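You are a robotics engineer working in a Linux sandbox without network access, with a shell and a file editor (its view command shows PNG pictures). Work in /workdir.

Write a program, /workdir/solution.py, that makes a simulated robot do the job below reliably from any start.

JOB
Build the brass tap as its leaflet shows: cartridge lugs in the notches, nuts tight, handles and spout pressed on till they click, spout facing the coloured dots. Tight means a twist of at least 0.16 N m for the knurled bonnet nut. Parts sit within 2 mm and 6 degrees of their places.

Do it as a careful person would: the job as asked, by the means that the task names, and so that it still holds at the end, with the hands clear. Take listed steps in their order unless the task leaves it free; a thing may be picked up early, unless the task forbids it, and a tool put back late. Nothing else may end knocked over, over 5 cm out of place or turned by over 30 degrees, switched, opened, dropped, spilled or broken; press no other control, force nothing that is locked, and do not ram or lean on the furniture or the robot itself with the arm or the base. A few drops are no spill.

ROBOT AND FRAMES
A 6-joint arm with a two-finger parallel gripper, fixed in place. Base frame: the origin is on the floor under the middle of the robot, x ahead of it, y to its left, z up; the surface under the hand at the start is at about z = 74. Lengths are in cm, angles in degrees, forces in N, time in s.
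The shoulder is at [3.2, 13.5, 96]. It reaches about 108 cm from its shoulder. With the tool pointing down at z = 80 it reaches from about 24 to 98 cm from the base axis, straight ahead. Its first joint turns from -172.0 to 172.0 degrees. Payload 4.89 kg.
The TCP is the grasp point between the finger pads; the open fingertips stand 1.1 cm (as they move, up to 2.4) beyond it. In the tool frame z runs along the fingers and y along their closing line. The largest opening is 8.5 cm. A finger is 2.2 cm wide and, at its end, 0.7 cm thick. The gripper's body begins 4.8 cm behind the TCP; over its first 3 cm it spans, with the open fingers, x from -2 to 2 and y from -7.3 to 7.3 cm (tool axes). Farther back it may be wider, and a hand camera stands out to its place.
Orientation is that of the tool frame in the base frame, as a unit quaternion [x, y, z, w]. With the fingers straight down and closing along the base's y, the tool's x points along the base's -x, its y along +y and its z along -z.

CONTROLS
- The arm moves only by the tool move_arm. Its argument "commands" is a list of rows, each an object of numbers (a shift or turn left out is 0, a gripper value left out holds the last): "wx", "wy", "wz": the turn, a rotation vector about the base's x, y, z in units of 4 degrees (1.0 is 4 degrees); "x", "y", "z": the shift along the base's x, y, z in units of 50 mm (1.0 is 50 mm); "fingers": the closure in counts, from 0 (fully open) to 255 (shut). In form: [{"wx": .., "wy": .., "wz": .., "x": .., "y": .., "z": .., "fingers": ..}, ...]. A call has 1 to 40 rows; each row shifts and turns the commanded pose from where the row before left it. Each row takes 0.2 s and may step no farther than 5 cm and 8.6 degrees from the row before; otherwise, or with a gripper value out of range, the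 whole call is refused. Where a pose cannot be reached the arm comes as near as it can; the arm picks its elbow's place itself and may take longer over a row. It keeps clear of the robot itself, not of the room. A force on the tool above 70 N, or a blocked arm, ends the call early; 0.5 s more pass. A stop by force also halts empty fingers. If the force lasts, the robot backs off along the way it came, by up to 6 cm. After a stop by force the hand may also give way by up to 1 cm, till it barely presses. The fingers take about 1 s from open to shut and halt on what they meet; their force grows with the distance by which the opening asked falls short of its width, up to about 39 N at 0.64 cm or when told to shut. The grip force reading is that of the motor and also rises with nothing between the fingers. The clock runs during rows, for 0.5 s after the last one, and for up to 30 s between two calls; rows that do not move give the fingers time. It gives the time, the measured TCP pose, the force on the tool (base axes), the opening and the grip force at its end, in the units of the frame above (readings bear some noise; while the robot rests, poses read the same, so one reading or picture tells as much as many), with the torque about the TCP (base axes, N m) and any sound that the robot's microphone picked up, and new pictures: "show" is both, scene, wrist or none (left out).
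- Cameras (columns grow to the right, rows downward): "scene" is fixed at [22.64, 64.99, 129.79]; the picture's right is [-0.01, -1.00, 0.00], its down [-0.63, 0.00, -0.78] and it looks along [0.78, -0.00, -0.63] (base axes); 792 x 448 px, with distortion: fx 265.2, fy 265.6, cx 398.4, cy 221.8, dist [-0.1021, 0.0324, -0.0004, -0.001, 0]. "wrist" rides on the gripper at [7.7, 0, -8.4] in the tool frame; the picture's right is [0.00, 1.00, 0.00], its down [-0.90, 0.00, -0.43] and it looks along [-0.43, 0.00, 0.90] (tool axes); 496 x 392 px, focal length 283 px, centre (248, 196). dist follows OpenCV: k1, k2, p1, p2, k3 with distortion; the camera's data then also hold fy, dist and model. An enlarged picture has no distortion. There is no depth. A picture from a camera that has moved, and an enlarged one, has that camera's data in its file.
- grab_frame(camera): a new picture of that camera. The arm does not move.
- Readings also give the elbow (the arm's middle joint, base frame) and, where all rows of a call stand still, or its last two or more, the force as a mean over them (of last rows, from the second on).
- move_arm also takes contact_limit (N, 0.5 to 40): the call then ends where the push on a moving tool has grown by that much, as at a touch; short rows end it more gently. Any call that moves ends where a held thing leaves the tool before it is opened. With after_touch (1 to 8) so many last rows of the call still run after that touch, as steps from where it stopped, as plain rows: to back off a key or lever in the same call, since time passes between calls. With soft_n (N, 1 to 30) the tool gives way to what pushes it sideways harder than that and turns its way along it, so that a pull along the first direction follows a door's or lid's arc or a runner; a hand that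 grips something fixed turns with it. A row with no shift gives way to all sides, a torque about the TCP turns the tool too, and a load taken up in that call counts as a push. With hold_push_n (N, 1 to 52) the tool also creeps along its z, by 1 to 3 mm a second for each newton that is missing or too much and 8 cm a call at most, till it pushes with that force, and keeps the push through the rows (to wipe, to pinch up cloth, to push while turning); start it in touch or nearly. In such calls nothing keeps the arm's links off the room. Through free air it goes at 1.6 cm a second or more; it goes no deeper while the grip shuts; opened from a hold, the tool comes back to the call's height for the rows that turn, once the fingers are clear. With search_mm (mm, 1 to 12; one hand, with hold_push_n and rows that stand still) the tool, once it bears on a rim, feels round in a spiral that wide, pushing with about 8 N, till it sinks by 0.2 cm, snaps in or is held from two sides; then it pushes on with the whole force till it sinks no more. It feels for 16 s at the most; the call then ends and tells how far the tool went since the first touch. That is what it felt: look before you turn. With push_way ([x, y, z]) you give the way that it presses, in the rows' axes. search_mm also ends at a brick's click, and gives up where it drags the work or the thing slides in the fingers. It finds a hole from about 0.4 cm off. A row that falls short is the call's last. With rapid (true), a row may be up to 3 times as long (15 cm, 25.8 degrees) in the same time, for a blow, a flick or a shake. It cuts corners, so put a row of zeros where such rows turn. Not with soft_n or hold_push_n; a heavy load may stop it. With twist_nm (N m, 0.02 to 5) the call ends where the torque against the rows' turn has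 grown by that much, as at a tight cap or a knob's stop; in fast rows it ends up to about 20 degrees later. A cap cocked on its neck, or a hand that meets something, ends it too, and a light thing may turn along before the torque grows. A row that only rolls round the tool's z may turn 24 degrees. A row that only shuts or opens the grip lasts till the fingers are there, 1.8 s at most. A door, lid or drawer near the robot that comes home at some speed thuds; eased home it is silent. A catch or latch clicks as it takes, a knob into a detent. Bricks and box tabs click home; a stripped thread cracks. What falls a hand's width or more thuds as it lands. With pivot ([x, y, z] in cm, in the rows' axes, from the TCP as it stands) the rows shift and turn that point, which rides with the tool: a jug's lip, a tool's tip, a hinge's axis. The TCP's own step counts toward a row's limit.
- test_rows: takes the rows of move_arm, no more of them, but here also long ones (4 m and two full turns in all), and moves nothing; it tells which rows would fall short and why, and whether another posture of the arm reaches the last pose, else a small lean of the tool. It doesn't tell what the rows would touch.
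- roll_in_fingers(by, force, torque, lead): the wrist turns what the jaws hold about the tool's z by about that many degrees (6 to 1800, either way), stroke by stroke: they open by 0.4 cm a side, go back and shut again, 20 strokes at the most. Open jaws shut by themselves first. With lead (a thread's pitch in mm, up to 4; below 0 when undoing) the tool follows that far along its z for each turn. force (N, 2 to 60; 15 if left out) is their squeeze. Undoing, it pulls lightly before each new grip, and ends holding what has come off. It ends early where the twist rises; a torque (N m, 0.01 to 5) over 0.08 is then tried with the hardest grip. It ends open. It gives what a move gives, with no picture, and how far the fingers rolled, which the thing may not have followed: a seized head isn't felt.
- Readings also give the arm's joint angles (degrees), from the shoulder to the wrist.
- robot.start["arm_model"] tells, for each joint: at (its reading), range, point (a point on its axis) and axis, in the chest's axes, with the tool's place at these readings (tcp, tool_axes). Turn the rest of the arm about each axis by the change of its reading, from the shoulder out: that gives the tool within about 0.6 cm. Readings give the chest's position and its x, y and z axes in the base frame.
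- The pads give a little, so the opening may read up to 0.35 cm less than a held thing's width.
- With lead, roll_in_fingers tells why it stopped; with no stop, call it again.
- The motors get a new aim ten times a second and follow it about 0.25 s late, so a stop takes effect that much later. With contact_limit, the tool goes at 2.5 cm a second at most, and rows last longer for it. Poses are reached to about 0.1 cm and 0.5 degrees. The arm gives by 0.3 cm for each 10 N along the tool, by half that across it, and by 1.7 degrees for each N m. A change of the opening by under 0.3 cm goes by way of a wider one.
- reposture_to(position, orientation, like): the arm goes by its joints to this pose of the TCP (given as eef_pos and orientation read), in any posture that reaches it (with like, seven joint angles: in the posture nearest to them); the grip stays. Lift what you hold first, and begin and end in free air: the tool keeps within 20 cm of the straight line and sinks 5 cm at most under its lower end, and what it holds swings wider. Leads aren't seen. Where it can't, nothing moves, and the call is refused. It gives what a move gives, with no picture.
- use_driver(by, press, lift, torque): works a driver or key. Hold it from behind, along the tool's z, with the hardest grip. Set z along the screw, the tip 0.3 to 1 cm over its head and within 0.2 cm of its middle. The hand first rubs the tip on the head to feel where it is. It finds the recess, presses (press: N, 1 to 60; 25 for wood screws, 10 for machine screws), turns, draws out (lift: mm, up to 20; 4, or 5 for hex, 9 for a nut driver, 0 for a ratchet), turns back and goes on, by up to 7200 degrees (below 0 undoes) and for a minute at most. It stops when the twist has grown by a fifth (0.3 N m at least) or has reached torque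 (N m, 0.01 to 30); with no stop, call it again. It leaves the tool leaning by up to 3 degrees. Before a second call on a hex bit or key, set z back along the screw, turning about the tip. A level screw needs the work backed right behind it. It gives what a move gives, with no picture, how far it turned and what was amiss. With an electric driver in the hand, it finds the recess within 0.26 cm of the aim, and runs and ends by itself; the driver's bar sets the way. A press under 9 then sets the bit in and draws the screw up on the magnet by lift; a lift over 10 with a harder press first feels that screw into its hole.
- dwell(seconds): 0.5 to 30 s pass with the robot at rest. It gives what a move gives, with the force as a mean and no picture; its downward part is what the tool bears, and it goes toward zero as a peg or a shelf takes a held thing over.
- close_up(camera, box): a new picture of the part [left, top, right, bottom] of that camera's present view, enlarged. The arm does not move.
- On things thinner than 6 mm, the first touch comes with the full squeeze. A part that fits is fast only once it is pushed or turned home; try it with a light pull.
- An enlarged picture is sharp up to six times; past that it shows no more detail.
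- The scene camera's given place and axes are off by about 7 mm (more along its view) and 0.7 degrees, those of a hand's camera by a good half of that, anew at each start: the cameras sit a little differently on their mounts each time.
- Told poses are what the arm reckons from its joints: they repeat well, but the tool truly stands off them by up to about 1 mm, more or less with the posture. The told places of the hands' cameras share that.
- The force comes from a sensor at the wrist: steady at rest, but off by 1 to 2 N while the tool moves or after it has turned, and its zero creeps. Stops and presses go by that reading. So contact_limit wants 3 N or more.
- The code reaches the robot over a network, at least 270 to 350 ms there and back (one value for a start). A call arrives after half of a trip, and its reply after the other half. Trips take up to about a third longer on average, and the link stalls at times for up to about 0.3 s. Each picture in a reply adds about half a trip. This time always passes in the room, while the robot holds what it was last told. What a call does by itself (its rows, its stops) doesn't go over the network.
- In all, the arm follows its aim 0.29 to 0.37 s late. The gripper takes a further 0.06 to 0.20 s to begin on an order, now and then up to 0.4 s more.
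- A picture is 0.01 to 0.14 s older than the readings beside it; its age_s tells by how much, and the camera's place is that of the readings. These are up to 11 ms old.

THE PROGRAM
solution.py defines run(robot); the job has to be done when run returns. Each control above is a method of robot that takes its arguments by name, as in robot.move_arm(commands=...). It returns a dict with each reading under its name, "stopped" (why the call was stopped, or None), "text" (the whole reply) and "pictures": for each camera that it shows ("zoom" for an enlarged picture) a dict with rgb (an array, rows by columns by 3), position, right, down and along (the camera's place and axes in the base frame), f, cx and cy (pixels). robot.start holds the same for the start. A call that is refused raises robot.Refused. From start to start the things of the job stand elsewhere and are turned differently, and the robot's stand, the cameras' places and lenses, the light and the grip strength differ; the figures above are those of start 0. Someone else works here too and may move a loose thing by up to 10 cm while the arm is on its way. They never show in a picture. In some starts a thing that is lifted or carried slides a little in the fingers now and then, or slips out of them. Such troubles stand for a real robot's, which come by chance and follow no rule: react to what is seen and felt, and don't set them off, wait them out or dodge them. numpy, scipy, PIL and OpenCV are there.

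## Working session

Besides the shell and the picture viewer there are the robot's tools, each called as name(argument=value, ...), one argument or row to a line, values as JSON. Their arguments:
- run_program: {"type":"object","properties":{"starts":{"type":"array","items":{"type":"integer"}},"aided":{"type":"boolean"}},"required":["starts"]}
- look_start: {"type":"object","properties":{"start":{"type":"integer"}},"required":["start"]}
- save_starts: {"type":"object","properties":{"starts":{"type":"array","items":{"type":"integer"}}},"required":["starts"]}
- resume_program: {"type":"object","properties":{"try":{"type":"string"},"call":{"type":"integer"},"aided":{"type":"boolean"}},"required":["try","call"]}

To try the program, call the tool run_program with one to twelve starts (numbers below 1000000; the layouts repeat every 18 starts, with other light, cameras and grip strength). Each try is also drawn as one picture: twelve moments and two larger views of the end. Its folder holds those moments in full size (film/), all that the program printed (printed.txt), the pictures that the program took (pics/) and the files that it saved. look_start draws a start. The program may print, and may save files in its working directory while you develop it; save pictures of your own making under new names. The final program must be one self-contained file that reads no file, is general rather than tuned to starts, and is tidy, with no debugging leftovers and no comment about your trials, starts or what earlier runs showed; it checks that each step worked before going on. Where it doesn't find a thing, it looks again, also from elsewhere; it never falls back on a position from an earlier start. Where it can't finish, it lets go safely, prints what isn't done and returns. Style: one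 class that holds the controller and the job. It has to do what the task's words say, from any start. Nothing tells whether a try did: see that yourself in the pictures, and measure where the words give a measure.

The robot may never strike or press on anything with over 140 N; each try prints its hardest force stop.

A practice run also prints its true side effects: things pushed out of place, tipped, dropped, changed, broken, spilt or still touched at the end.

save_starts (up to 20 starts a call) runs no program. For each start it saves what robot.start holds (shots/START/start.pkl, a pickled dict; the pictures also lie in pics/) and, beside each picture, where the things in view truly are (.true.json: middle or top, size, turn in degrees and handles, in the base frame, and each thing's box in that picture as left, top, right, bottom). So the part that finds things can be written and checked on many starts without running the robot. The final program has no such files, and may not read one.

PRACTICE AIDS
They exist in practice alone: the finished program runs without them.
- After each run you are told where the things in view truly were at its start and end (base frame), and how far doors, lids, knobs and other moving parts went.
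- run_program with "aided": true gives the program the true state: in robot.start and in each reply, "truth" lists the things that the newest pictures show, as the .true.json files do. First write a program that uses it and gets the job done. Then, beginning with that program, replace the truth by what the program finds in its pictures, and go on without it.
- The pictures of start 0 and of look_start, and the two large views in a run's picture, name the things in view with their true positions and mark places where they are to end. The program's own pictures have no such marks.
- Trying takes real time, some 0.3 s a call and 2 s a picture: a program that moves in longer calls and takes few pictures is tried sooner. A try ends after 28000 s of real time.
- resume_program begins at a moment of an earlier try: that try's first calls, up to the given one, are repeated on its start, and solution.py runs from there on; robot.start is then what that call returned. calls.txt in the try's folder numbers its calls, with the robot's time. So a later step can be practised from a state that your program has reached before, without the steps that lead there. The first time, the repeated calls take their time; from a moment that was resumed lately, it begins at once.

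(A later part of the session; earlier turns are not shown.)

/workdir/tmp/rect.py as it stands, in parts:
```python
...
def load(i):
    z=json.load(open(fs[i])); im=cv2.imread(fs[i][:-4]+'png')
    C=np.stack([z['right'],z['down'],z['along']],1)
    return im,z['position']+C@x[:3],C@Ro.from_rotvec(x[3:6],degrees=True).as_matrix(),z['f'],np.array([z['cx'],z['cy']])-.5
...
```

View /workdir/tmp/a.png

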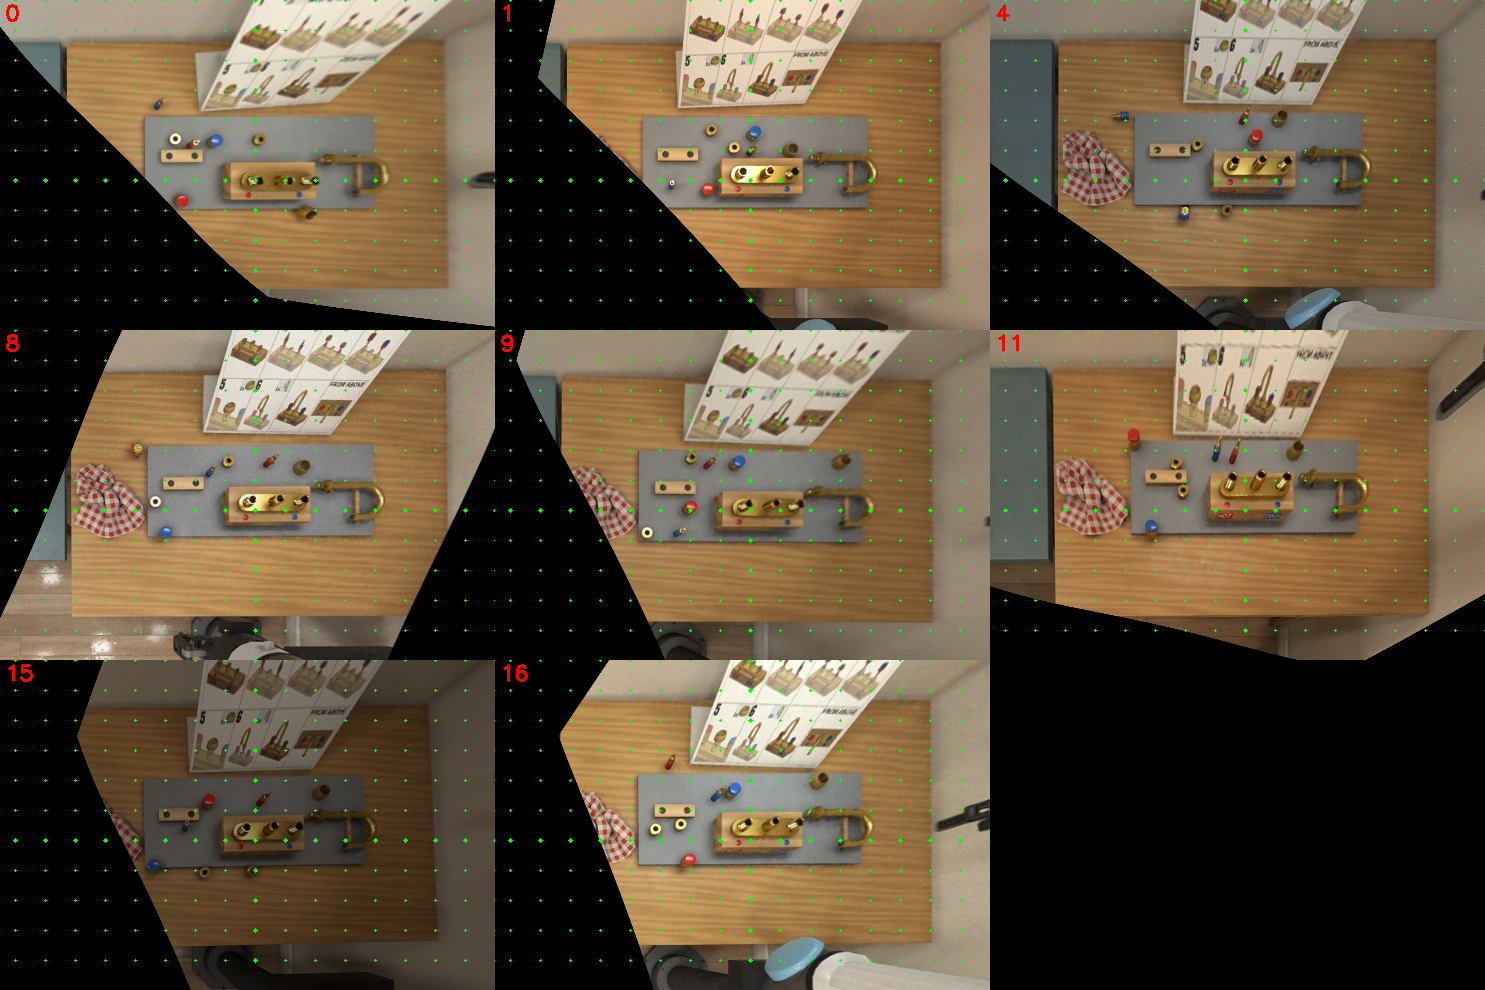

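```bash
cd /workdir; df -h . | tail -1
mkdir -p src; cat > src/10_head.py <<'E'
"""Builds the brass bar tap: cartridges, bonnet nuts, handles, collar and spout.

Lengths are in cm and angles in degrees. Poses are 4 x 4 matrices in the robot's base frame.
The tap frame has its origin on the table under the middle post, x pointing away from the
coloured dots and y towards the red one. A part's frame has its origin in the middle of its foot.
"""
from itertools import product
from types import SimpleNamespace as Record

import cv2
import numpy as np
from scipy.optimize import least_squares
from scipy.spatial.transform import Rotation

X, Y, Z = np.eye(3)


def unit(v):
    return v / (np.linalg.norm(v, axis=-1, keepdims=True) + 1e-12)


def angle(a, b):
    return np.degrees(np.arccos(np.clip(np.sum(unit(a) * unit(b), -1), -1, 1)))


def pose(position=(0, 0, 0), axes=np.eye(3)):
    result = np.eye(4)
    result[:3, :3], result[:3, 3] = axes, position
    return result


def turn(vector):
    return pose(axes=cv2.Rodrigues(np.radians(np.asarray(vector, float)))[0])


def turn_of(matrix):
    return Rotation.from_matrix(matrix[:3, :3]).as_rotvec(degrees=True)


def turn_about(point, vector):
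    return pose(point) @ turn(vector) @ pose(-np.asarray(point))


def swing(a, b):
    """The shortest turn that takes direction a to direction b."""
    axis = np.cross(a, b)
    if np.linalg.norm(axis) < 1e-9:
        axis = np.cross(a, (0.6, 0.8, 0.01))
    return unit(axis) * angle(a, b)


def inverse(frame):
    return pose(-frame[:3, 3] @ frame[:3, :3], frame[:3, :3].T)


def apply(frame, points):
    return np.asarray(points, float) @ frame[:3, :3].T + frame[:3, 3]


def ring(angles):
    angles = np.radians(angles)
    return np.stack([np.cos(angles), np.sin(angles), np.zeros_like(angles)], -1)


def grid(*ranges):
    return np.array(list(product(*ranges)), float)


def box(low, high):
    """A solid is (pose of its middle, half sizes, whether it is round about its z)."""
    low, high = np.array(low, float), np.array(high, float)
    return pose((low + high) / 2), (high - low) / 2, False


def rod(start, end, radius):
    start, end = np.array(start, float), np.array(end, float)
    half = np.array([radius, radius, np.linalg.norm(end - start) / 2])
    return pose((start + end) / 2) @ turn(swing(Z, end - start)), half, True


def placed(frame, solids):
    return [(frame @ middle, half, is_round) for middle, half, is_round in solids]


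def distance_to(solids, points):
    """The signed distance from each point to the nearest solid."""
    nearest = np.full(points.shape[:-1], 99.0)
    for middle, half, is_round in solids:
        local = np.abs((points - middle[:3, 3]) @ middle[:3, :3])
        if is_round:
            local[..., 0], local[..., 1] = np.hypot(local[..., 0], local[..., 1]), -99
        local -= half
        outside = np.sqrt((np.maximum(local, 0) ** 2).sum(-1))
        nearest = np.minimum(nearest, outside + np.minimum(local.max(-1), 0))
    return nearest


# The robot.
MOUNT = pose((7.69, 0, -8.42)) @ turn(-25.5 * Y) @ turn(90 * Z)
FULL_OPENING = 8.52
PAD_HALF, PAD_LENGTH = 1.1, 3.75
SHOULDER = np.array([6.0, 0.0, 96.0])
UPPER_ARM, FOREARM, SIDE_STEP, WRIST_LINK, HAND_LENGTH = 42.5, 39.2, 13.4, 10.0, 24.2

# The tap body and what is fixed around it, in the tap frame.
TABLE_LEVEL = 74.0
BOARD_TOP, BLOCK_TOP, PLATE_TOP, SOCKET_TOP, POST_TOP = 1.2, 5.6, 7.1, 9.75, 10.3
SIDE = {"red": 7.5, "blue": -7.5}
DOTS = {colour: np.array([-4.15, y, 5.66]) for colour, y in SIDE.items()}
DOT_RADIUS = 0.89
TABLE = box((-35.5, -62, -4), (46, 62, 0))
BOARD = box((-9, -37, -1), (21, 37, BOARD_TOP))
BLOCK = box((-5.5, -12.5, 0), (5.5, 12.5, BLOCK_TOP))
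BRASS_BODY = [box((-2.5, -7.5, 5), (2.5, 7.5, PLATE_TOP)), rod((0, 0, 7), (0, 0, POST_TOP), 1.48)] + [
    rod((0, y, 5), (0, y, top), radius) for y in SIDE.values() for top, radius in ((PLATE_TOP, 2.5), (SOCKET_TOP, 1.4))]
RESTS = [box((6, 19, 0), (10, 32, 2.2)), box((-5.2, -30.7, 0), (8.1, -29.5, 2.8)),
         box((4.75, -22.7, 0), (8.1, -21.5, 2.8))]
WALLS = [box((46, -90, -50), (60, 150, 150)), box((-90, -75, -50), (60, -62, 150)), box((24, -62, 62), (46, 62, 70))]
LEAFLET_WIDTH, LEAFLET_LENGTH, LEAFLET_LEAN = 42.0, 29.7, 27.0
E
cat > src/30_arm.py <<'E'


class TapBuilder:
    """Finds the parts with the wrist camera and assembles them in the leaflet's order."""

    def __init__(self, robot):
        self.robot = robot
        self.reading_bias = np.zeros(3)
        self.camera_fix = np.eye(4)
        self.white = np.zeros(3, np.float32)
        self.tap = None
        self.leaflet = None
        self.shapes = {kind: make_shape(kind) for kind in SHAPES}
        self.loose = []
        self.fitted = []
        self.held = None
        self.take_reading(robot.start)
        self.first_view = self.take_view(robot.start["pictures"]["wrist"], trust=1.0)

    # ------------------------------------------------------------------ the arm

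    def take_reading(self, reply):
        self.reply = reply
        self.tool = pose(reply["eef_pos"] + self.reading_bias, Rotation.from_quat(reply["orientation"]).as_matrix())
        self.width = reply["width"]
        self.force = np.array(reply["ft_force"], float)

    def send(self, rows, **options):
        """Runs rows of (shift, turn); returns whether they all ran."""
        commands = [dict(zip(("x", "y", "z", "wx", "wy", "wz"), map(float, np.r_[shift / 5, spin / 4])))
                    for shift, spin in rows]
        for first in range(0, len(commands), 40):
            self.take_reading(self.robot.move_arm(commands=commands[first:first + 40], **options))
            if self.reply["stopped"]:
                return False
        return True

    def follow(self, poses, **options):
        before = [self.tool] + list(poses[:-1])
        return self.send([(b[:3, 3] - a[:3, 3], turn_of(b @ inverse(a))) for a, b in zip(before, poses)], **options)

    def move(self, goal, step=3.5, **options):
        return self.follow(self.line(self.tool, goal, step), **options)

    def set_fingers(self, width):
        counts = int(np.clip(round((FULL_OPENING - width) * 30), 0, 255))
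        self.take_reading(self.robot.move_arm(commands=[{"fingers": counts}]))

    @staticmethod
    def arm_plane(position, pointing):
        """The wrist's middle, the arm's outward and sideways directions, and the fifth joint's axis."""
        wrist = position - HAND_LENGTH * pointing
        offset = wrist[..., :2] - SHOULDER[:2]
        reach = np.maximum(np.linalg.norm(offset, axis=-1), SIDE_STEP)
        heading = np.degrees(np.arctan2(offset[..., 1], offset[..., 0]) - np.arcsin(SIDE_STEP / reach))
        outward, sideways = ring(heading), ring(heading + 90)
        return wrist, outward, sideways, unit(np.cross(pointing, sideways))

    def roll_of(self, tools):
        """The last joint's angle at these tool poses."""
        fifth = self.arm_plane(tools[..., :3, 3], tools[..., :3, 2])[3]
        return np.degrees(np.arctan2(np.sum(fifth * tools[..., :3, 1], -1), -np.sum(fifth * tools[..., :3, 0], -1)))

    def tool_at(self, position, pointing, roll):
        back = -self.arm_plane(position, pointing)[3]
        return pose(position, np.stack([back, np.cross(pointing, back), pointing], 1)) @ turn(roll * Z)

    def arm_joints(self, tools):
        """The wrist, the link before it, the forearm's end and the elbow, and whether the arm gets there."""
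        wrist, outward, sideways, fifth = self.arm_plane(tools[..., :3, 3], tools[..., :3, 2])
        link = wrist - WRIST_LINK * fifth
        end = link - SIDE_STEP * sideways
        span = np.linalg.norm(end - SHOULDER, axis=-1, keepdims=True)
        along = unit(end - SHOULDER)
        foot = (span ** 2 + UPPER_ARM ** 2 - FOREARM ** 2) / (2 * span)
        elbow = SHOULDER + foot * along + np.sqrt(np.maximum(UPPER_ARM ** 2 - foot ** 2, 0)) * np.cross(along, sideways)
        reachable = ((span[..., 0] < UPPER_ARM + FOREARM - 0.9) & (np.sum((end - SHOULDER) * outward, -1) > 12)
                     & (span[..., 0] > 20) & (np.abs(self.roll_of(tools)) < 166) & (tools[..., 2, 2] < -0.45))
        return wrist, link, end, elbow, reachable

    def line(self, start, goal, step):
        """Poses along a straight way, with the last joint turning through its own range."""
        rolls = self.roll_of(np.array([start, goal]))
        lean = swing(start[:3, 2], goal[:3, 2])
        length = np.linalg.norm(goal[:3, 3] - start[:3, 3])
        count = int(np.ceil(max(length / step, np.linalg.norm(turn_of(goal @ inverse(start))) / 7.5, 1)))
        while True:
            poses = [self.tool_at(start[:3, 3] * (1 - t) + goal[:3, 3] * t, apply(turn(lean * t), start[:3, 2]),
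                                  rolls[0] * (1 - t) + rolls[1] * t) for t in np.arange(1, count + 1) / count]
            widest = max(np.linalg.norm(turn_of(b @ inverse(a))) for a, b in zip([start] + poses, poses))
            if widest < 8.3:
                return poses
            count = int(count * widest / 8) + 1

    # ------------------------------------------------------------------ keeping clear

    @staticmethod
    def fingertip(width):
        """How far the fingertips stand beyond the grasp point at this opening."""
        return np.sqrt(5.715 ** 2 - (width / 2 - 0.65) ** 2) - 3.285

    def hand_balls(self, width):
        """Balls (x, y, z, radius) in the tool frame that fill the fingers, the gripper and the camera."""
        tip, half = self.fingertip(width), width / 2
        finger = [grid(np.linspace(-PAD_HALF, PAD_HALF, 4), (half, half + 0.75), (tip, tip - 0.8, tip - 1.8), (0,))]
        for out, back, radius in ((0.95, 1.4, 0.6), (1.15, 2.5, 0.75), (1.45, 3.6, 0.9), (2.0, 4.8, 1.1)):
            finger.append(grid((radius - 1.3, 1.3 - radius), (half + out,), (tip - back,), (radius,)))
        finger.append([(0, 2.4 + half * 0.7, -4.6, 1.6), (0, 4.2 + half / 4, -6.6, 2.1), (0, 4.9, -9.2, 2.1)])
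        finger = np.vstack(finger)
        body = [(0, -2, -6.8, 2.1), (0, 2, -6.8, 2.1), (0, 0, -10.5, 4), (0, 0, -14, 4), (0, 0, -18, 4.3),
                (-4.4, 0, -8.6, 2.3), (-4.4, 0, -11.5, 2.3), (8.3, 0, -9.6, 2.3), (5.5, 0, -11.3, 1.2)]
        return np.vstack([finger, finger * (1, -1, 1, 1), body])

    def obstacles(self, without=None):
        if self.tap is None:
            return [box((-200, -200, 0), (200, 200, TABLE_LEVEL + 15))]
        solids = placed(self.tap, [TABLE, BOARD, BLOCK] + BRASS_BODY + RESTS + WALLS)
        sheet = [placed(turn(LEAFLET_LEAN * Y), [box((-0.3, -half, 0), (0.3, half, LEAFLET_LENGTH))])
                 for half in (LEAFLET_WIDTH / 2 + 0.5, 40)]
        if self.leaflet is None:
            solids += placed(self.tap @ pose(22 * X), sheet[1])
        else:
            solids += placed(self.leaflet, sheet[0])
        for part in self.loose + self.fitted:
            if part is not without and part is not self.held:
                solids += self.solids_of(part)
        return solids

    def solids_of(self, part):
        if part.pose is None:
            return [rod(part.spot - Z, part.spot + (4 if part.colour else 1.5) * Z, 2.4)]
        return placed(part.pose, self.shapes[part.kind].solids)

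    def clearance(self, tools, solids, width=None, with_load=True):
        """The least gap between the robot and the solids at each tool pose; -9 where it can't be reached."""
        tools = np.asarray(tools).reshape(-1, 4, 4)
        balls = self.hand_balls(self.width if width is None else width)
        if self.held and with_load:
            skin = self.shapes[self.held.kind].sparse_skin
            balls = np.vstack([balls, np.c_[apply(self.held.in_hand, skin), np.zeros(len(skin))]])
        wrist, link, end, elbow, reachable = self.arm_joints(tools)
        arm = [wrist, wrist - 4 * tools[:, :3, 2], (wrist + link) / 2, link, link + (link - wrist) * 0.3,
               (link + end) / 2] + [end + (elbow - end) * t for t in np.arange(0, 0.8, 0.1)]
        points = np.concatenate([balls[:, :3] @ tools[:, :3, :3].transpose(0, 2, 1) + tools[:, None, :3, 3],
                                 np.stack(arm, 1)], 1)
        radii = np.r_[balls[:, 3], np.full(len(arm), 5.0)]
        return np.where(reachable, (distance_to(solids, points) - radii).min(1), -9.0)

    def route(self, goal):
        """The corners of a clear way to the goal, or None."""
        solids = self.obstacles()
        start = self.tool
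        gaps = np.minimum(self.clearance([start, goal], solids), 1.8) - 0.25
        top = max(start[2, 3], goal[2, 3])
        ways = [[goal]]
        for inward, rise in product((0, 6, 14), (0, 3, 6, 10, 15, 21, 28)):
            way = []
            for end in (start, goal):
                position = end[:3, 3] - inward * unit((end[:3, 3] - SHOULDER) * (1, 1, 0))
                position[2] = top + rise
                way.append(pose(position, end[:3, :3]))
            ways.append(way + [goal])
        for way in ways:
            for a, b in zip([start] + way, way):
                poses = np.array(self.line(a, b, 1.2))
                need = np.minimum(1.5, np.minimum(*[gap + 0.12 * np.linalg.norm(poses[:, :3, 3] - end[:3, 3], axis=1)
                                                    for gap, end in zip(gaps, (start, goal))]))
                if np.any(self.clearance(poses, solids) < need):
                    break
            else:
                return [b for a, b in zip([start] + way, way) if not np.allclose(a, b, atol=1e-3)]
        return None

    def travel(self, goal):
        """Goes to the goal round all known things; returns whether it got there."""
        way = self.route(goal)
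        return way is not None and all(self.move(corner) for corner in way)
E
cat > src/40_camera.py <<'E'

    # ------------------------------------------------------------------ the camera

    def take_view(self, picture, trust=0.3):
        """Wraps a wrist picture; its pose is steadier than the arm's own reading and corrects that."""
        axes = np.stack([picture["right"], picture["down"], picture["along"]], 1)
        told = pose(picture["position"], Rotation.from_matrix(axes).as_matrix())
        self.tool = told @ inverse(MOUNT)
        self.reading_bias += trust * (self.tool[:3, 3] - self.reply["eef_pos"] - self.reading_bias)
        return Record(rgb=picture["rgb"], told=told, camera=told @ self.camera_fix, f=picture["f"], tool=self.tool,
                      centre=np.array([picture["cx"], picture["cy"]]) - 0.5, width=self.width, cache={})

    def snap(self):
        return self.take_view(self.robot.grab_frame(camera="wrist")["pictures"]["wrist"])

    def lens_at(self, tool):
        """What the whole wrist picture would be at this tool pose, without its pixels."""
        return Record(camera=tool @ MOUNT @ self.camera_fix, f=self.first_view.f, centre=self.first_view.centre,
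                      tool=tool, width=self.width)

    def zoom(self, point, radius):
        """An enlarged picture of the ball round a point."""
        lens = self.lens_at(self.tool)
        size = np.array(self.first_view.rgb.shape[1::-1])
        middle, depth = self.project(lens, point)
        stretch = np.hypot(1, np.linalg.norm(middle - lens.centre) / lens.f)
        half = size / 2 * np.clip(lens.f * radius * stretch / max(depth, 1) / (size[1] / 2), 0.17, 1)
        middle = np.clip(middle, half, size - half)
        corners = [int(round(v)) for v in np.r_[middle - half, middle + half]]
        return self.take_view(self.robot.close_up(camera="wrist", box=corners)["pictures"]["zoom"])

    @staticmethod
    def project(view, points):
        local = (points - view.camera[:3, 3]) @ view.camera[:3, :3]
        return local[..., :2] / np.maximum(local[..., 2:], 1e-3) * view.f + view.centre, local[..., 2]

    @staticmethod
    def rays(view, pixels):
        flat = (np.asarray(pixels, float) - view.centre) / view.f
        return unit(np.concatenate([flat, np.ones_like(flat[..., :1])], -1)) @ view.camera[:3, :3].T

    def on_level(self, view, pixels, level):
        rays = self.rays(view, pixels)
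        return view.camera[:3, 3] + rays * (level - view.camera[2, 3]) / np.minimum(rays[..., 2:], -1e-3)

    @staticmethod
    def sample(image, pixels):
        """The image's values at these pixels; zero outside it."""
        flat = pixels.reshape(-1, pixels.shape[-2], 2).astype(np.float32)
        values = cv2.remap(image, flat[..., 0], flat[..., 1], cv2.INTER_LINEAR)
        return values.reshape(pixels.shape[:-1] + image.shape[2:])

    def materials(self, view):
        """How much each pixel looks like brass, red, blue or wood, from colour ratios that shadows leave alone."""
        if "materials" not in view.cache:
            logs = np.log(cv2.GaussianBlur(view.rgb.astype(np.float32), (0, 0), 0.8) + 3) - self.white
            redness, warmth = logs[..., 0] - logs[..., 1], logs[..., 1] - logs[..., 2]
            lit = np.clip((view.rgb.max(-1) - 12) / 14, 0, 1).astype(np.float32)
            brass = np.clip((warmth - redness - 0.26) / 0.16, 0, 1) * lit
            red = np.clip((redness - warmth - 0.2) / 0.2, 0, 1) * lit
            view.cache["materials"] = {
                "brass": brass, "red": red, "blue": np.clip((-redness - warmth - 0.3) / 0.25, 0, 1) * lit,
                "wood": np.clip((redness + warmth - 0.4) / 0.15, 0, 1) * (1 - brass) * (1 - red)}
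        return view.cache["materials"]

    def pose_to_see(self, target, ranges, avoid=(), slant=25, rows=(90, 140, 190)):
        """Clear tool poses that show the target from a new direction, best first."""
        outward = unit((target - SHOULDER) * (1, 1, 0))
        tools = []
        for lean, roll, row in product((0, 15, 30, 45), range(-150, 151, 30), rows):
            tool = self.tool_at(target + 10 * Z, apply(turn(lean * np.cross(outward, Z)), -Z), roll)
            lens = self.lens_at(tool)
            ray = self.rays(lens, (lens.centre[0], row))
            tools += [pose(target - reach * ray - lens.camera[:3, 3]) @ tool for reach in ranges]
        tools = np.array(tools)
        sight = target - (tools @ MOUNT)[:, :3, 3]
        cost = (np.abs(np.linalg.norm(sight, axis=1) - ranges[0]) + np.abs(angle(sight, -Z) - slant) / 5
                + angle(tools[:, :3, 2], -Z) / 8 + np.abs(self.roll_of(tools) - self.roll_of(self.tool)) / 40
                + np.abs(self.roll_of(tools)) / 60)
        for view in avoid:
            cost += np.maximum(0, 36 - angle(sight, target - view.camera[:3, 3])) * 0.8
        solids = self.obstacles()
        screens = [solid for solid in solids if distance_to([solid], target) > 1.5]
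        way = target - unit(sight)[:, None] * np.arange(2, 14, 1.0)[:, None]
        cost += 6 * np.maximum(0, 2.2 - distance_to(screens, way).min(1))
        order = [i for i in np.argsort(cost) if self.arm_joints(tools[i])[4]]
        return (tools[i] for i in order if self.clearance(tools[i], solids)[0] > 2)

    def go_and_see(self, target, ranges, **options):
        """Takes the camera to where it sees the target; returns whether it got there."""
        return any(self.travel(tool) for tool, _ in zip(self.pose_to_see(target, ranges, **options), range(6)))

    # ------------------------------------------------------------------ the tap body

    def dot_outline(self, view, colour):
        """Pixels round the edge of a coloured dot near where it is expected, or None."""
        material = self.materials(view)[colour]
        spot = apply(self.tap, DOTS[colour])
        outlines = cv2.findContours((material > 0.5).astype(np.uint8), cv2.RETR_EXTERNAL, cv2.CHAIN_APPROX_NONE)[0]
        for outline in sorted(outlines, key=len, reverse=True)[:4]:
            edge = self.on_level(view, outline[:, 0], spot[2])[:, :2].astype(np.float32)
            middle, radius = cv2.minEnclosingCircle(edge)
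            if (abs(radius - DOT_RADIUS) < 0.2 and cv2.contourArea(edge) > 0.8 * np.pi * radius ** 2
                    and np.linalg.norm(middle - spot[:2]) < 2):
                spokes = np.r_[middle, spot[2]] + ring(np.arange(0, 360, 9.0))[:, None] * np.linspace(
                    radius - 0.2, radius + 0.2, 41)[:, None]
                pixels = self.project(view, spokes)[0]
                logs = np.log(cv2.GaussianBlur(self.sample(view.rgb, pixels).astype(np.float32), (7, 1), 1.5) + 3)
                change = np.gradient(logs - logs.mean(-1, keepdims=True), axis=1)
                return pixels[np.arange(len(pixels)), np.linalg.norm(change, axis=-1).argmax(1)]
        return None

    def tap_from_dots(self, view):
        """The tap's pose from a red and a blue dot on wood with the brass plate behind them, or None."""
        materials, spots = self.materials(view), {}
        for colour in SIDE:
            _, _, stats, middles = cv2.connectedComponentsWithStats((materials[colour] > 0.5).astype(np.uint8))
            spots[colour] = [self.on_level(view, middle, TABLE_LEVEL + BLOCK_TOP)
                             for middle, area in zip(middles[1:], stats[1:, 4]) if area > 12]
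        probes = [(DOTS[c] + 0.5 * ring(np.arange(0, 360, 45.0)), c) for c in SIDE]
        probes += [(DOTS[c] + 1.5 * ring(np.array([60.0, 90, 120, 240, 270, 300])), "wood") for c in SIDE]
        probes += [(grid((-4.2,), range(-5, 6), (BLOCK_TOP,)), "wood"),
                   (grid((-1.8, 1.8), range(-8, 9), (PLATE_TOP,)), "brass")]
        best, best_score = None, 0.3
        for red, blue in product(spots["red"], spots["blue"]):
            if abs(np.linalg.norm(red - blue) - 15) < 1.5:
                side = unit(red - blue)
                tap = pose((red + blue) / 2, np.stack([np.cross(side, Z), side, Z], 1)) @ pose(-DOTS["red"] * (1, 0, 1))
                score = min(self.sample(materials[name], self.project(view, apply(tap, points))[0]).mean()
                            for points, name in probes)
                if score > best_score:
                    best, best_score = tap, score
        return best

    def find_tap(self):
        """Sweeps the camera over the table until it shows the tap body."""
        self.set_fingers(FULL_OPENING)
        self.tap = self.tap_from_dots(self.first_view)
        headings = (15, 40, -10, 65, -35)
        for radius, heading in product((56, 42), headings):
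            if self.tap is None and self.travel(self.tool_at(radius * ring(float(heading)) + 106 * Z, -Z, 0)):
                self.tap = self.tap_from_dots(self.snap())
        return self.tap is not None

    def calibrate(self):
        """Finds the camera's true mounting and the tap's exact pose from the dots, seen from all round."""
        seen = []
        stations = ((0, 0, 20), (0, 22, 19), (-75, 10, 22), (-140, 20, 21), (0, -15, 27), (75, 10, 22), (140, 20, 21))
        for yaw, pitch, reach in stations:
            tool = self.tap @ turn(yaw * Z) @ turn((180 + pitch) * Y)
            camera = tool @ MOUNT
            tool = pose(apply(self.tap, (-4.15, 0, 7)) - reach * camera[:3, 2] - camera[:3, 3]) @ tool
            lifts = [pose(rise * Z) @ tool for rise in range(0, 9, 2)]
            clear = [lifted for lifted in lifts if self.clearance(lifted, self.obstacles())[0] > 3.5]
            if clear and self.travel(clear[0]):
                for colour in SIDE:
                    view = self.zoom(apply(self.tap, DOTS[colour]), 2.6)
                    outline = self.dot_outline(view, colour)
                    if outline is not None:
                        seen.append((view, colour, outline))
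                if len({colour for _, colour, _ in seen}) == 2:
                    misfit = self.fit_calibration(seen)
        return len(seen) >= 7 and misfit < 0.05

    def fit_calibration(self, seen):
        def unpack(values):
            return pose(values[:3]) @ turn(values[3:6]), pose(values[6:9]) @ turn(values[9] * Z)

        def misfits(values):
            fix, tap = unpack(values)
            errors = []
            for view, colour, outline in seen:
                view.camera = view.told @ fix
                spot = apply(tap, DOTS[colour])
                errors.append(np.linalg.norm(self.on_level(view, outline, spot[2]) - spot, axis=1) - values[10])
            return np.concatenate(errors + [values[:6] * 0.04, [0.02 * (values[8] - TABLE_LEVEL)]])

        start = np.r_[self.camera_fix[:3, 3], turn_of(self.camera_fix), self.tap[:3, 3], turn_of(self.tap)[2], DOT_RADIUS]
        result = least_squares(misfits, start, loss="soft_l1", f_scale=0.03)
        self.camera_fix, self.tap = unpack(result.x)
        return np.median(np.abs(result.fun))
E
cat > src/20_shapes.py <<'E'
SHAPES = {}


def make_shape(kind):
    pass
E
cat > src/90_run.py <<'E'


def run(robot):
    TapBuilder(robot).build()
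E
cat > build.sh <<'E'
#!/bin/bash
cd /workdir; cat src/*.py > tap.py; cat tap.py "$@" > solution.py; python3 -c "import ast;ast.parse(open('solution.py').read())"
E
chmod +x build.sh; mkdir -p dev; cat > dev/collect.py <<'E'

import pickle, time
def run(robot):
    b=TapBuilder(robot); t0=time.process_time()
    truth={}
    def strip(v): return dict(jpg=cv2.imencode('.png',v.rgb)[1],told=v.told,camera=v.camera,f=v.f,centre=v.centre,tool=v.tool,width=v.width)
    print('found',b.find_tap(),b.tap[:3,3].round(2),turn_of(b.tap).round(2))
    print('cal',b.calibrate(),b.tap[:3,3].round(3),turn_of(b.tap).round(2),b.camera_fix[:3,3].round(3),turn_of(b.camera_fix).round(2),b.reading_bias.round(2),time.process_time()-t0)
    D=dict(tap=b.tap,fix=b.camera_fix,survey=[],parts=[])
    class Spy:
        def __getattr__(s,n):
            def f(**k):
                r=getattr(robot,n)(**k)
                if 'truth' in r and r['pictures']: Spy.truth=r['truth']
                if r['stopped']: print('STOP',r['text'])
                return r
            return f
    b.robot=Spy(); things=list(robot.start['truth'])
    for x,y in [(2,-26),(2,0),(2,28),(15,30),(15,3),(15,-24)]:
        ok=b.go_and_see(apply(b.tap,(x,y,1.2)),(33,36,40),slant=14,rows=(130,)); v=b.snap(); D['survey'].append(strip(v))
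        for t in Spy.truth:
            if not any(t['name']==u['name'] and np.linalg.norm(np.array(t['centre'])-u['centre'])<1 for u in things): things.append(t)
    D['things']=things
    things=[t for t in things if any(k in t['name'] for k in ('cartridge','nut','handle','collar','spout'))]
    b.loose=[Record(pose=None,spot=np.array(t['centre']),colour='x') for t in things]
    for t in sorted(things,key=lambda t:t['centre'][1]):
        views=[]; c=np.array(t['centre'])+np.random.normal(size=3)*0.3; big='brass' in t['name']
        for k in range(3):
            ok=b.go_and_see(c,(26,30,35) if big else (18,21,25,30),avoid=views,slant=(15,35,40)[k])
            if not ok: print('no view',t['name'],k); continue
            views.append(b.zoom(c,13 if big else 4.2))
        now=min([u for u in Spy.truth if u['name']==t['name']] or [t],key=lambda u:np.linalg.norm(np.array(u['centre'])-t['centre']))
        if now['centre']!=t['centre']: print('MOVED',t,now)
        D['parts'].append(dict(truth=t,after=now,guess=c,views=[strip(v) for v in views]))
    pickle.dump(D,open('data.pkl','wb')); print('cpu',time.process_time()-t0)
E
./build.sh dev/collect.py; python3 - <<'E'
import sys; sys.path.insert(0,'/workdir')
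from tap import *
import pickle,types
for s in range(18):
    S=pickle.load(open(f'/workdir/shots/{s}/start.pkl','rb'))
    b=TapBuilder(types.SimpleNamespace(start=S))
    t=b.tap_from_dots(b.first_view)
    print(s,round(b.roll_of(b.tool),1),S['joint angles'][-1],b.arm_joints(b.tool)[3].round(1),S['elbow'],None if t is None else (t[:3,3].round(1),turn_of(t).round(1)))
print(MOUNT.round(3))
E
```

```text
/dev/vda        252G  1.6G   80G   2% /
0 11.5 11.6 [ 13.5   1.5 137.8] [13.4, 2.21, 137.81] None
1 -41.9 -42.1 [ 11.5  -5.  137.9] [11.89, -4.4, 137.88] None
2 -14.4 -14.5 [  5.9   0.  138.5] [5.99, 0.7, 138.5] (array([67.1, 11.7, 73.9]), array([0. , 0. , 0.4]))
3 19.6 19.5 [ 11.8   2.1 138. ] [11.7, 2.8, 138.0] (array([56.3, 11.7, 73.9]), array([ 0. ,  0. , -0.4]))
4 -50.6 -50.7 [  3.9   2.6 138.4] [4.51, 2.99, 138.41] None
5 37.3 37.3 [ 10.2   3.2 138.2] [9.71, 3.7, 138.21] None
6 47.9 47.9 [ 12.6   7.3 137.3] [12.18, 7.89, 137.29] None
7 41.5 41.5 [  4.1  -1.6 138.4] [3.69, -1.11, 138.39] (array([56.9, 15.4, 73.9]), array([ 0. ,  0. , -0.2]))
8 51.6 51.7 [  9.    3.9 138.2] [8.51, 4.41, 138.2] None
9 -39.9 -40.0 [ 10.7  -4.  138. ] [11.09, -3.3, 138.1] None
10 -13.3 -13.2 [  6.1  -0.  138.5] [6.3, 0.59, 138.49] (array([71.7, 22.3, 73.9]), array([0. , 0. , 0.2]))
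11 -9.0 -8.9 [  6.    0.  138.5] [6.1, 0.7, 138.52] (array([72.4, 21.6, 73.9]), array([0. , 0. , 0.1]))
12 25.8 25.8 [ -0.9  -3.3 137.8] [-1.3, -2.8, 137.79] None
13 -10.8 -10.9 [5.400e+00 1.000e-01 1.385e+02] [5.51, 0.79, 138.5] (array([56.7, 11.7, 73.9]), array([ 0. ,  0. , -0.1]))
14 0.4 0.5 [ 11.8   0.  138.1] [11.8, 0.81, 138.1] None
15 -26.2 -26.2 [ 11.1  -2.5 138.1] [11.39, -1.89, 138.12] None
16 -41.0 -40.9 [  1.6   3.8 138.1] [2.11, 4.3, 138.09] None
17 69.2 69.2 [  6.4   1.  138.5] [5.71, 1.2, 138.5] (array([43. , 44.8, 73.9]), array([ 0. ,  0. , 44.5]))
[[ 0.    -0.903 -0.431  7.69 ]
 [ 1.     0.     0.     0.   ]
 [ 0.    -0.431  0.903 -8.42 ]
 [ 0.     0.     0.     1.   ]]
```

```bash
cd /workdir && ls && cat build.sh && cat src/10_head.py src/20_shapes.py
```

```text
build.sh
dev
pics
runs
shots
solution.py
src
start0
tap.py
tmp
#!/bin/bash
cd /workdir; cat src/*.py > tap.py; cat tap.py "$@" > solution.py; python3 -c "import ast;ast.parse(open('solution.py').read())"
"""Builds the brass bar tap: cartridges, bonnet nuts, handles, collar and spout.

Lengths are in cm and angles in degrees. Poses are 4 x 4 matrices in the robot's base frame.
The tap frame has its origin on the table under the middle post, x pointing away from the
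coloured dots and y towards the red one. A part's frame has its origin in the middle of its foot.
"""
from itertools import product
from types import SimpleNamespace as Record

import cv2
import numpy as np
from scipy.optimize import least_squares
from scipy.spatial.transform import Rotation

X, Y, Z = np.eye(3)


def unit(v):
    return v / (np.linalg.norm(v, axis=-1, keepdims=True) + 1e-12)


def angle(a, b):
    return np.degrees(np.arccos(np.clip(np.sum(unit(a) * unit(b), -1), -1, 1)))


def pose(position=(0, 0, 0), axes=np.eye(3)):
    result = np.eye(4)
    result[:3, :3], result[:3, 3] = axes, position
    return result


def turn(vector):
    return pose(axes=cv2.Rodrigues(np.radians(np.asarray(vector, float)))[0])


def turn_of(matrix):
    return Rotation.from_matrix(matrix[:3, :3]).as_rotvec(degrees=True)


def turn_about(point, vector):
    return pose(point) @ turn(vector) @ pose(-np.asarray(point))


def swing(a, b):
    """The shortest turn that takes direction a to direction b."""
    axis = np.cross(a, b)
    if np.linalg.norm(axis) < 1e-9:
        axis = np.cross(a, (0.6, 0.8, 0.01))
    return unit(axis) * angle(a, b)


def inverse(frame):
    return pose(-frame[:3, 3] @ frame[:3, :3], frame[:3, :3].T)


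def apply(frame, points):
    return np.asarray(points, float) @ frame[:3, :3].T + frame[:3, 3]


def ring(angles):
    angles = np.radians(angles)
    return np.stack([np.cos(angles), np.sin(angles), np.zeros_like(angles)], -1)


def grid(*ranges):
    return np.array(list(product(*ranges)), float)


def box(low, high):
    """A solid is (pose of its middle, half sizes, whether it is round about its z)."""
    low, high = np.array(low, float), np.array(high, float)
    return pose((low + high) / 2), (high - low) / 2, False


def rod(start, end, radius):
    start, end = np.array(start, float), np.array(end, float)
    half = np.array([radius, radius, np.linalg.norm(end - start) / 2])
    return pose((start + end) / 2) @ turn(swing(Z, end - start)), half, True


def placed(frame, solids):
    return [(frame @ middle, half, is_round) for middle, half, is_round in solids]


def distance_to(solids, points):
    """The signed distance from each point to the nearest solid."""
    nearest = np.full(points.shape[:-1], 99.0)
    for middle, half, is_round in solids:
        local = np.abs((points - middle[:3, 3]) @ middle[:3, :3])
        if is_round:
            local[..., 0], local[..., 1] = np.hypot(local[..., 0], local[..., 1]), -99
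        local -= half
        outside = np.sqrt((np.maximum(local, 0) ** 2).sum(-1))
        nearest = np.minimum(nearest, outside + np.minimum(local.max(-1), 0))
    return nearest


# The robot.
MOUNT = pose((7.69, 0, -8.42)) @ turn(-25.5 * Y) @ turn(90 * Z)
FULL_OPENING = 8.52
PAD_HALF, PAD_LENGTH = 1.1, 3.75
SHOULDER = np.array([6.0, 0.0, 96.0])
UPPER_ARM, FOREARM, SIDE_STEP, WRIST_LINK, HAND_LENGTH = 42.5, 39.2, 13.4, 10.0, 24.2

# The tap body and what is fixed around it, in the tap frame.
TABLE_LEVEL = 74.0
BOARD_TOP, BLOCK_TOP, PLATE_TOP, SOCKET_TOP, POST_TOP = 1.2, 5.6, 7.1, 9.75, 10.3
SIDE = {"red": 7.5, "blue": -7.5}
DOTS = {colour: np.array([-4.15, y, 5.66]) for colour, y in SIDE.items()}
DOT_RADIUS = 0.89
TABLE = box((-35.5, -62, -4), (46, 62, 0))
BOARD = box((-9, -37, -1), (21, 37, BOARD_TOP))
BLOCK = box((-5.5, -12.5, 0), (5.5, 12.5, BLOCK_TOP))
BRASS_BODY = [box((-2.5, -7.5, 5), (2.5, 7.5, PLATE_TOP)), rod((0, 0, 7), (0, 0, POST_TOP), 1.48)] + [
    rod((0, y, 5), (0, y, top), radius) for y in SIDE.values() for top, radius in ((PLATE_TOP, 2.5), (SOCKET_TOP, 1.4))]
RESTS = [box((6, 19, 0), (10, 32, 2.2)), box((-5.2, -30.7, 0), (8.1, -29.5, 2.8)),
         box((4.75, -22.7, 0), (8.1, -21.5, 2.8))]
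WALLS = [box((46, -90, -50), (60, 150, 150)), box((-90, -75, -50), (60, -62, 150)), box((24, -62, 62), (46, 62, 70))]
LEAFLET_WIDTH, LEAFLET_LENGTH, LEAFLET_LEAN = 42.0, 29.7, 27.0
SHAPES = {}


def make_shape(kind):
    pass
```

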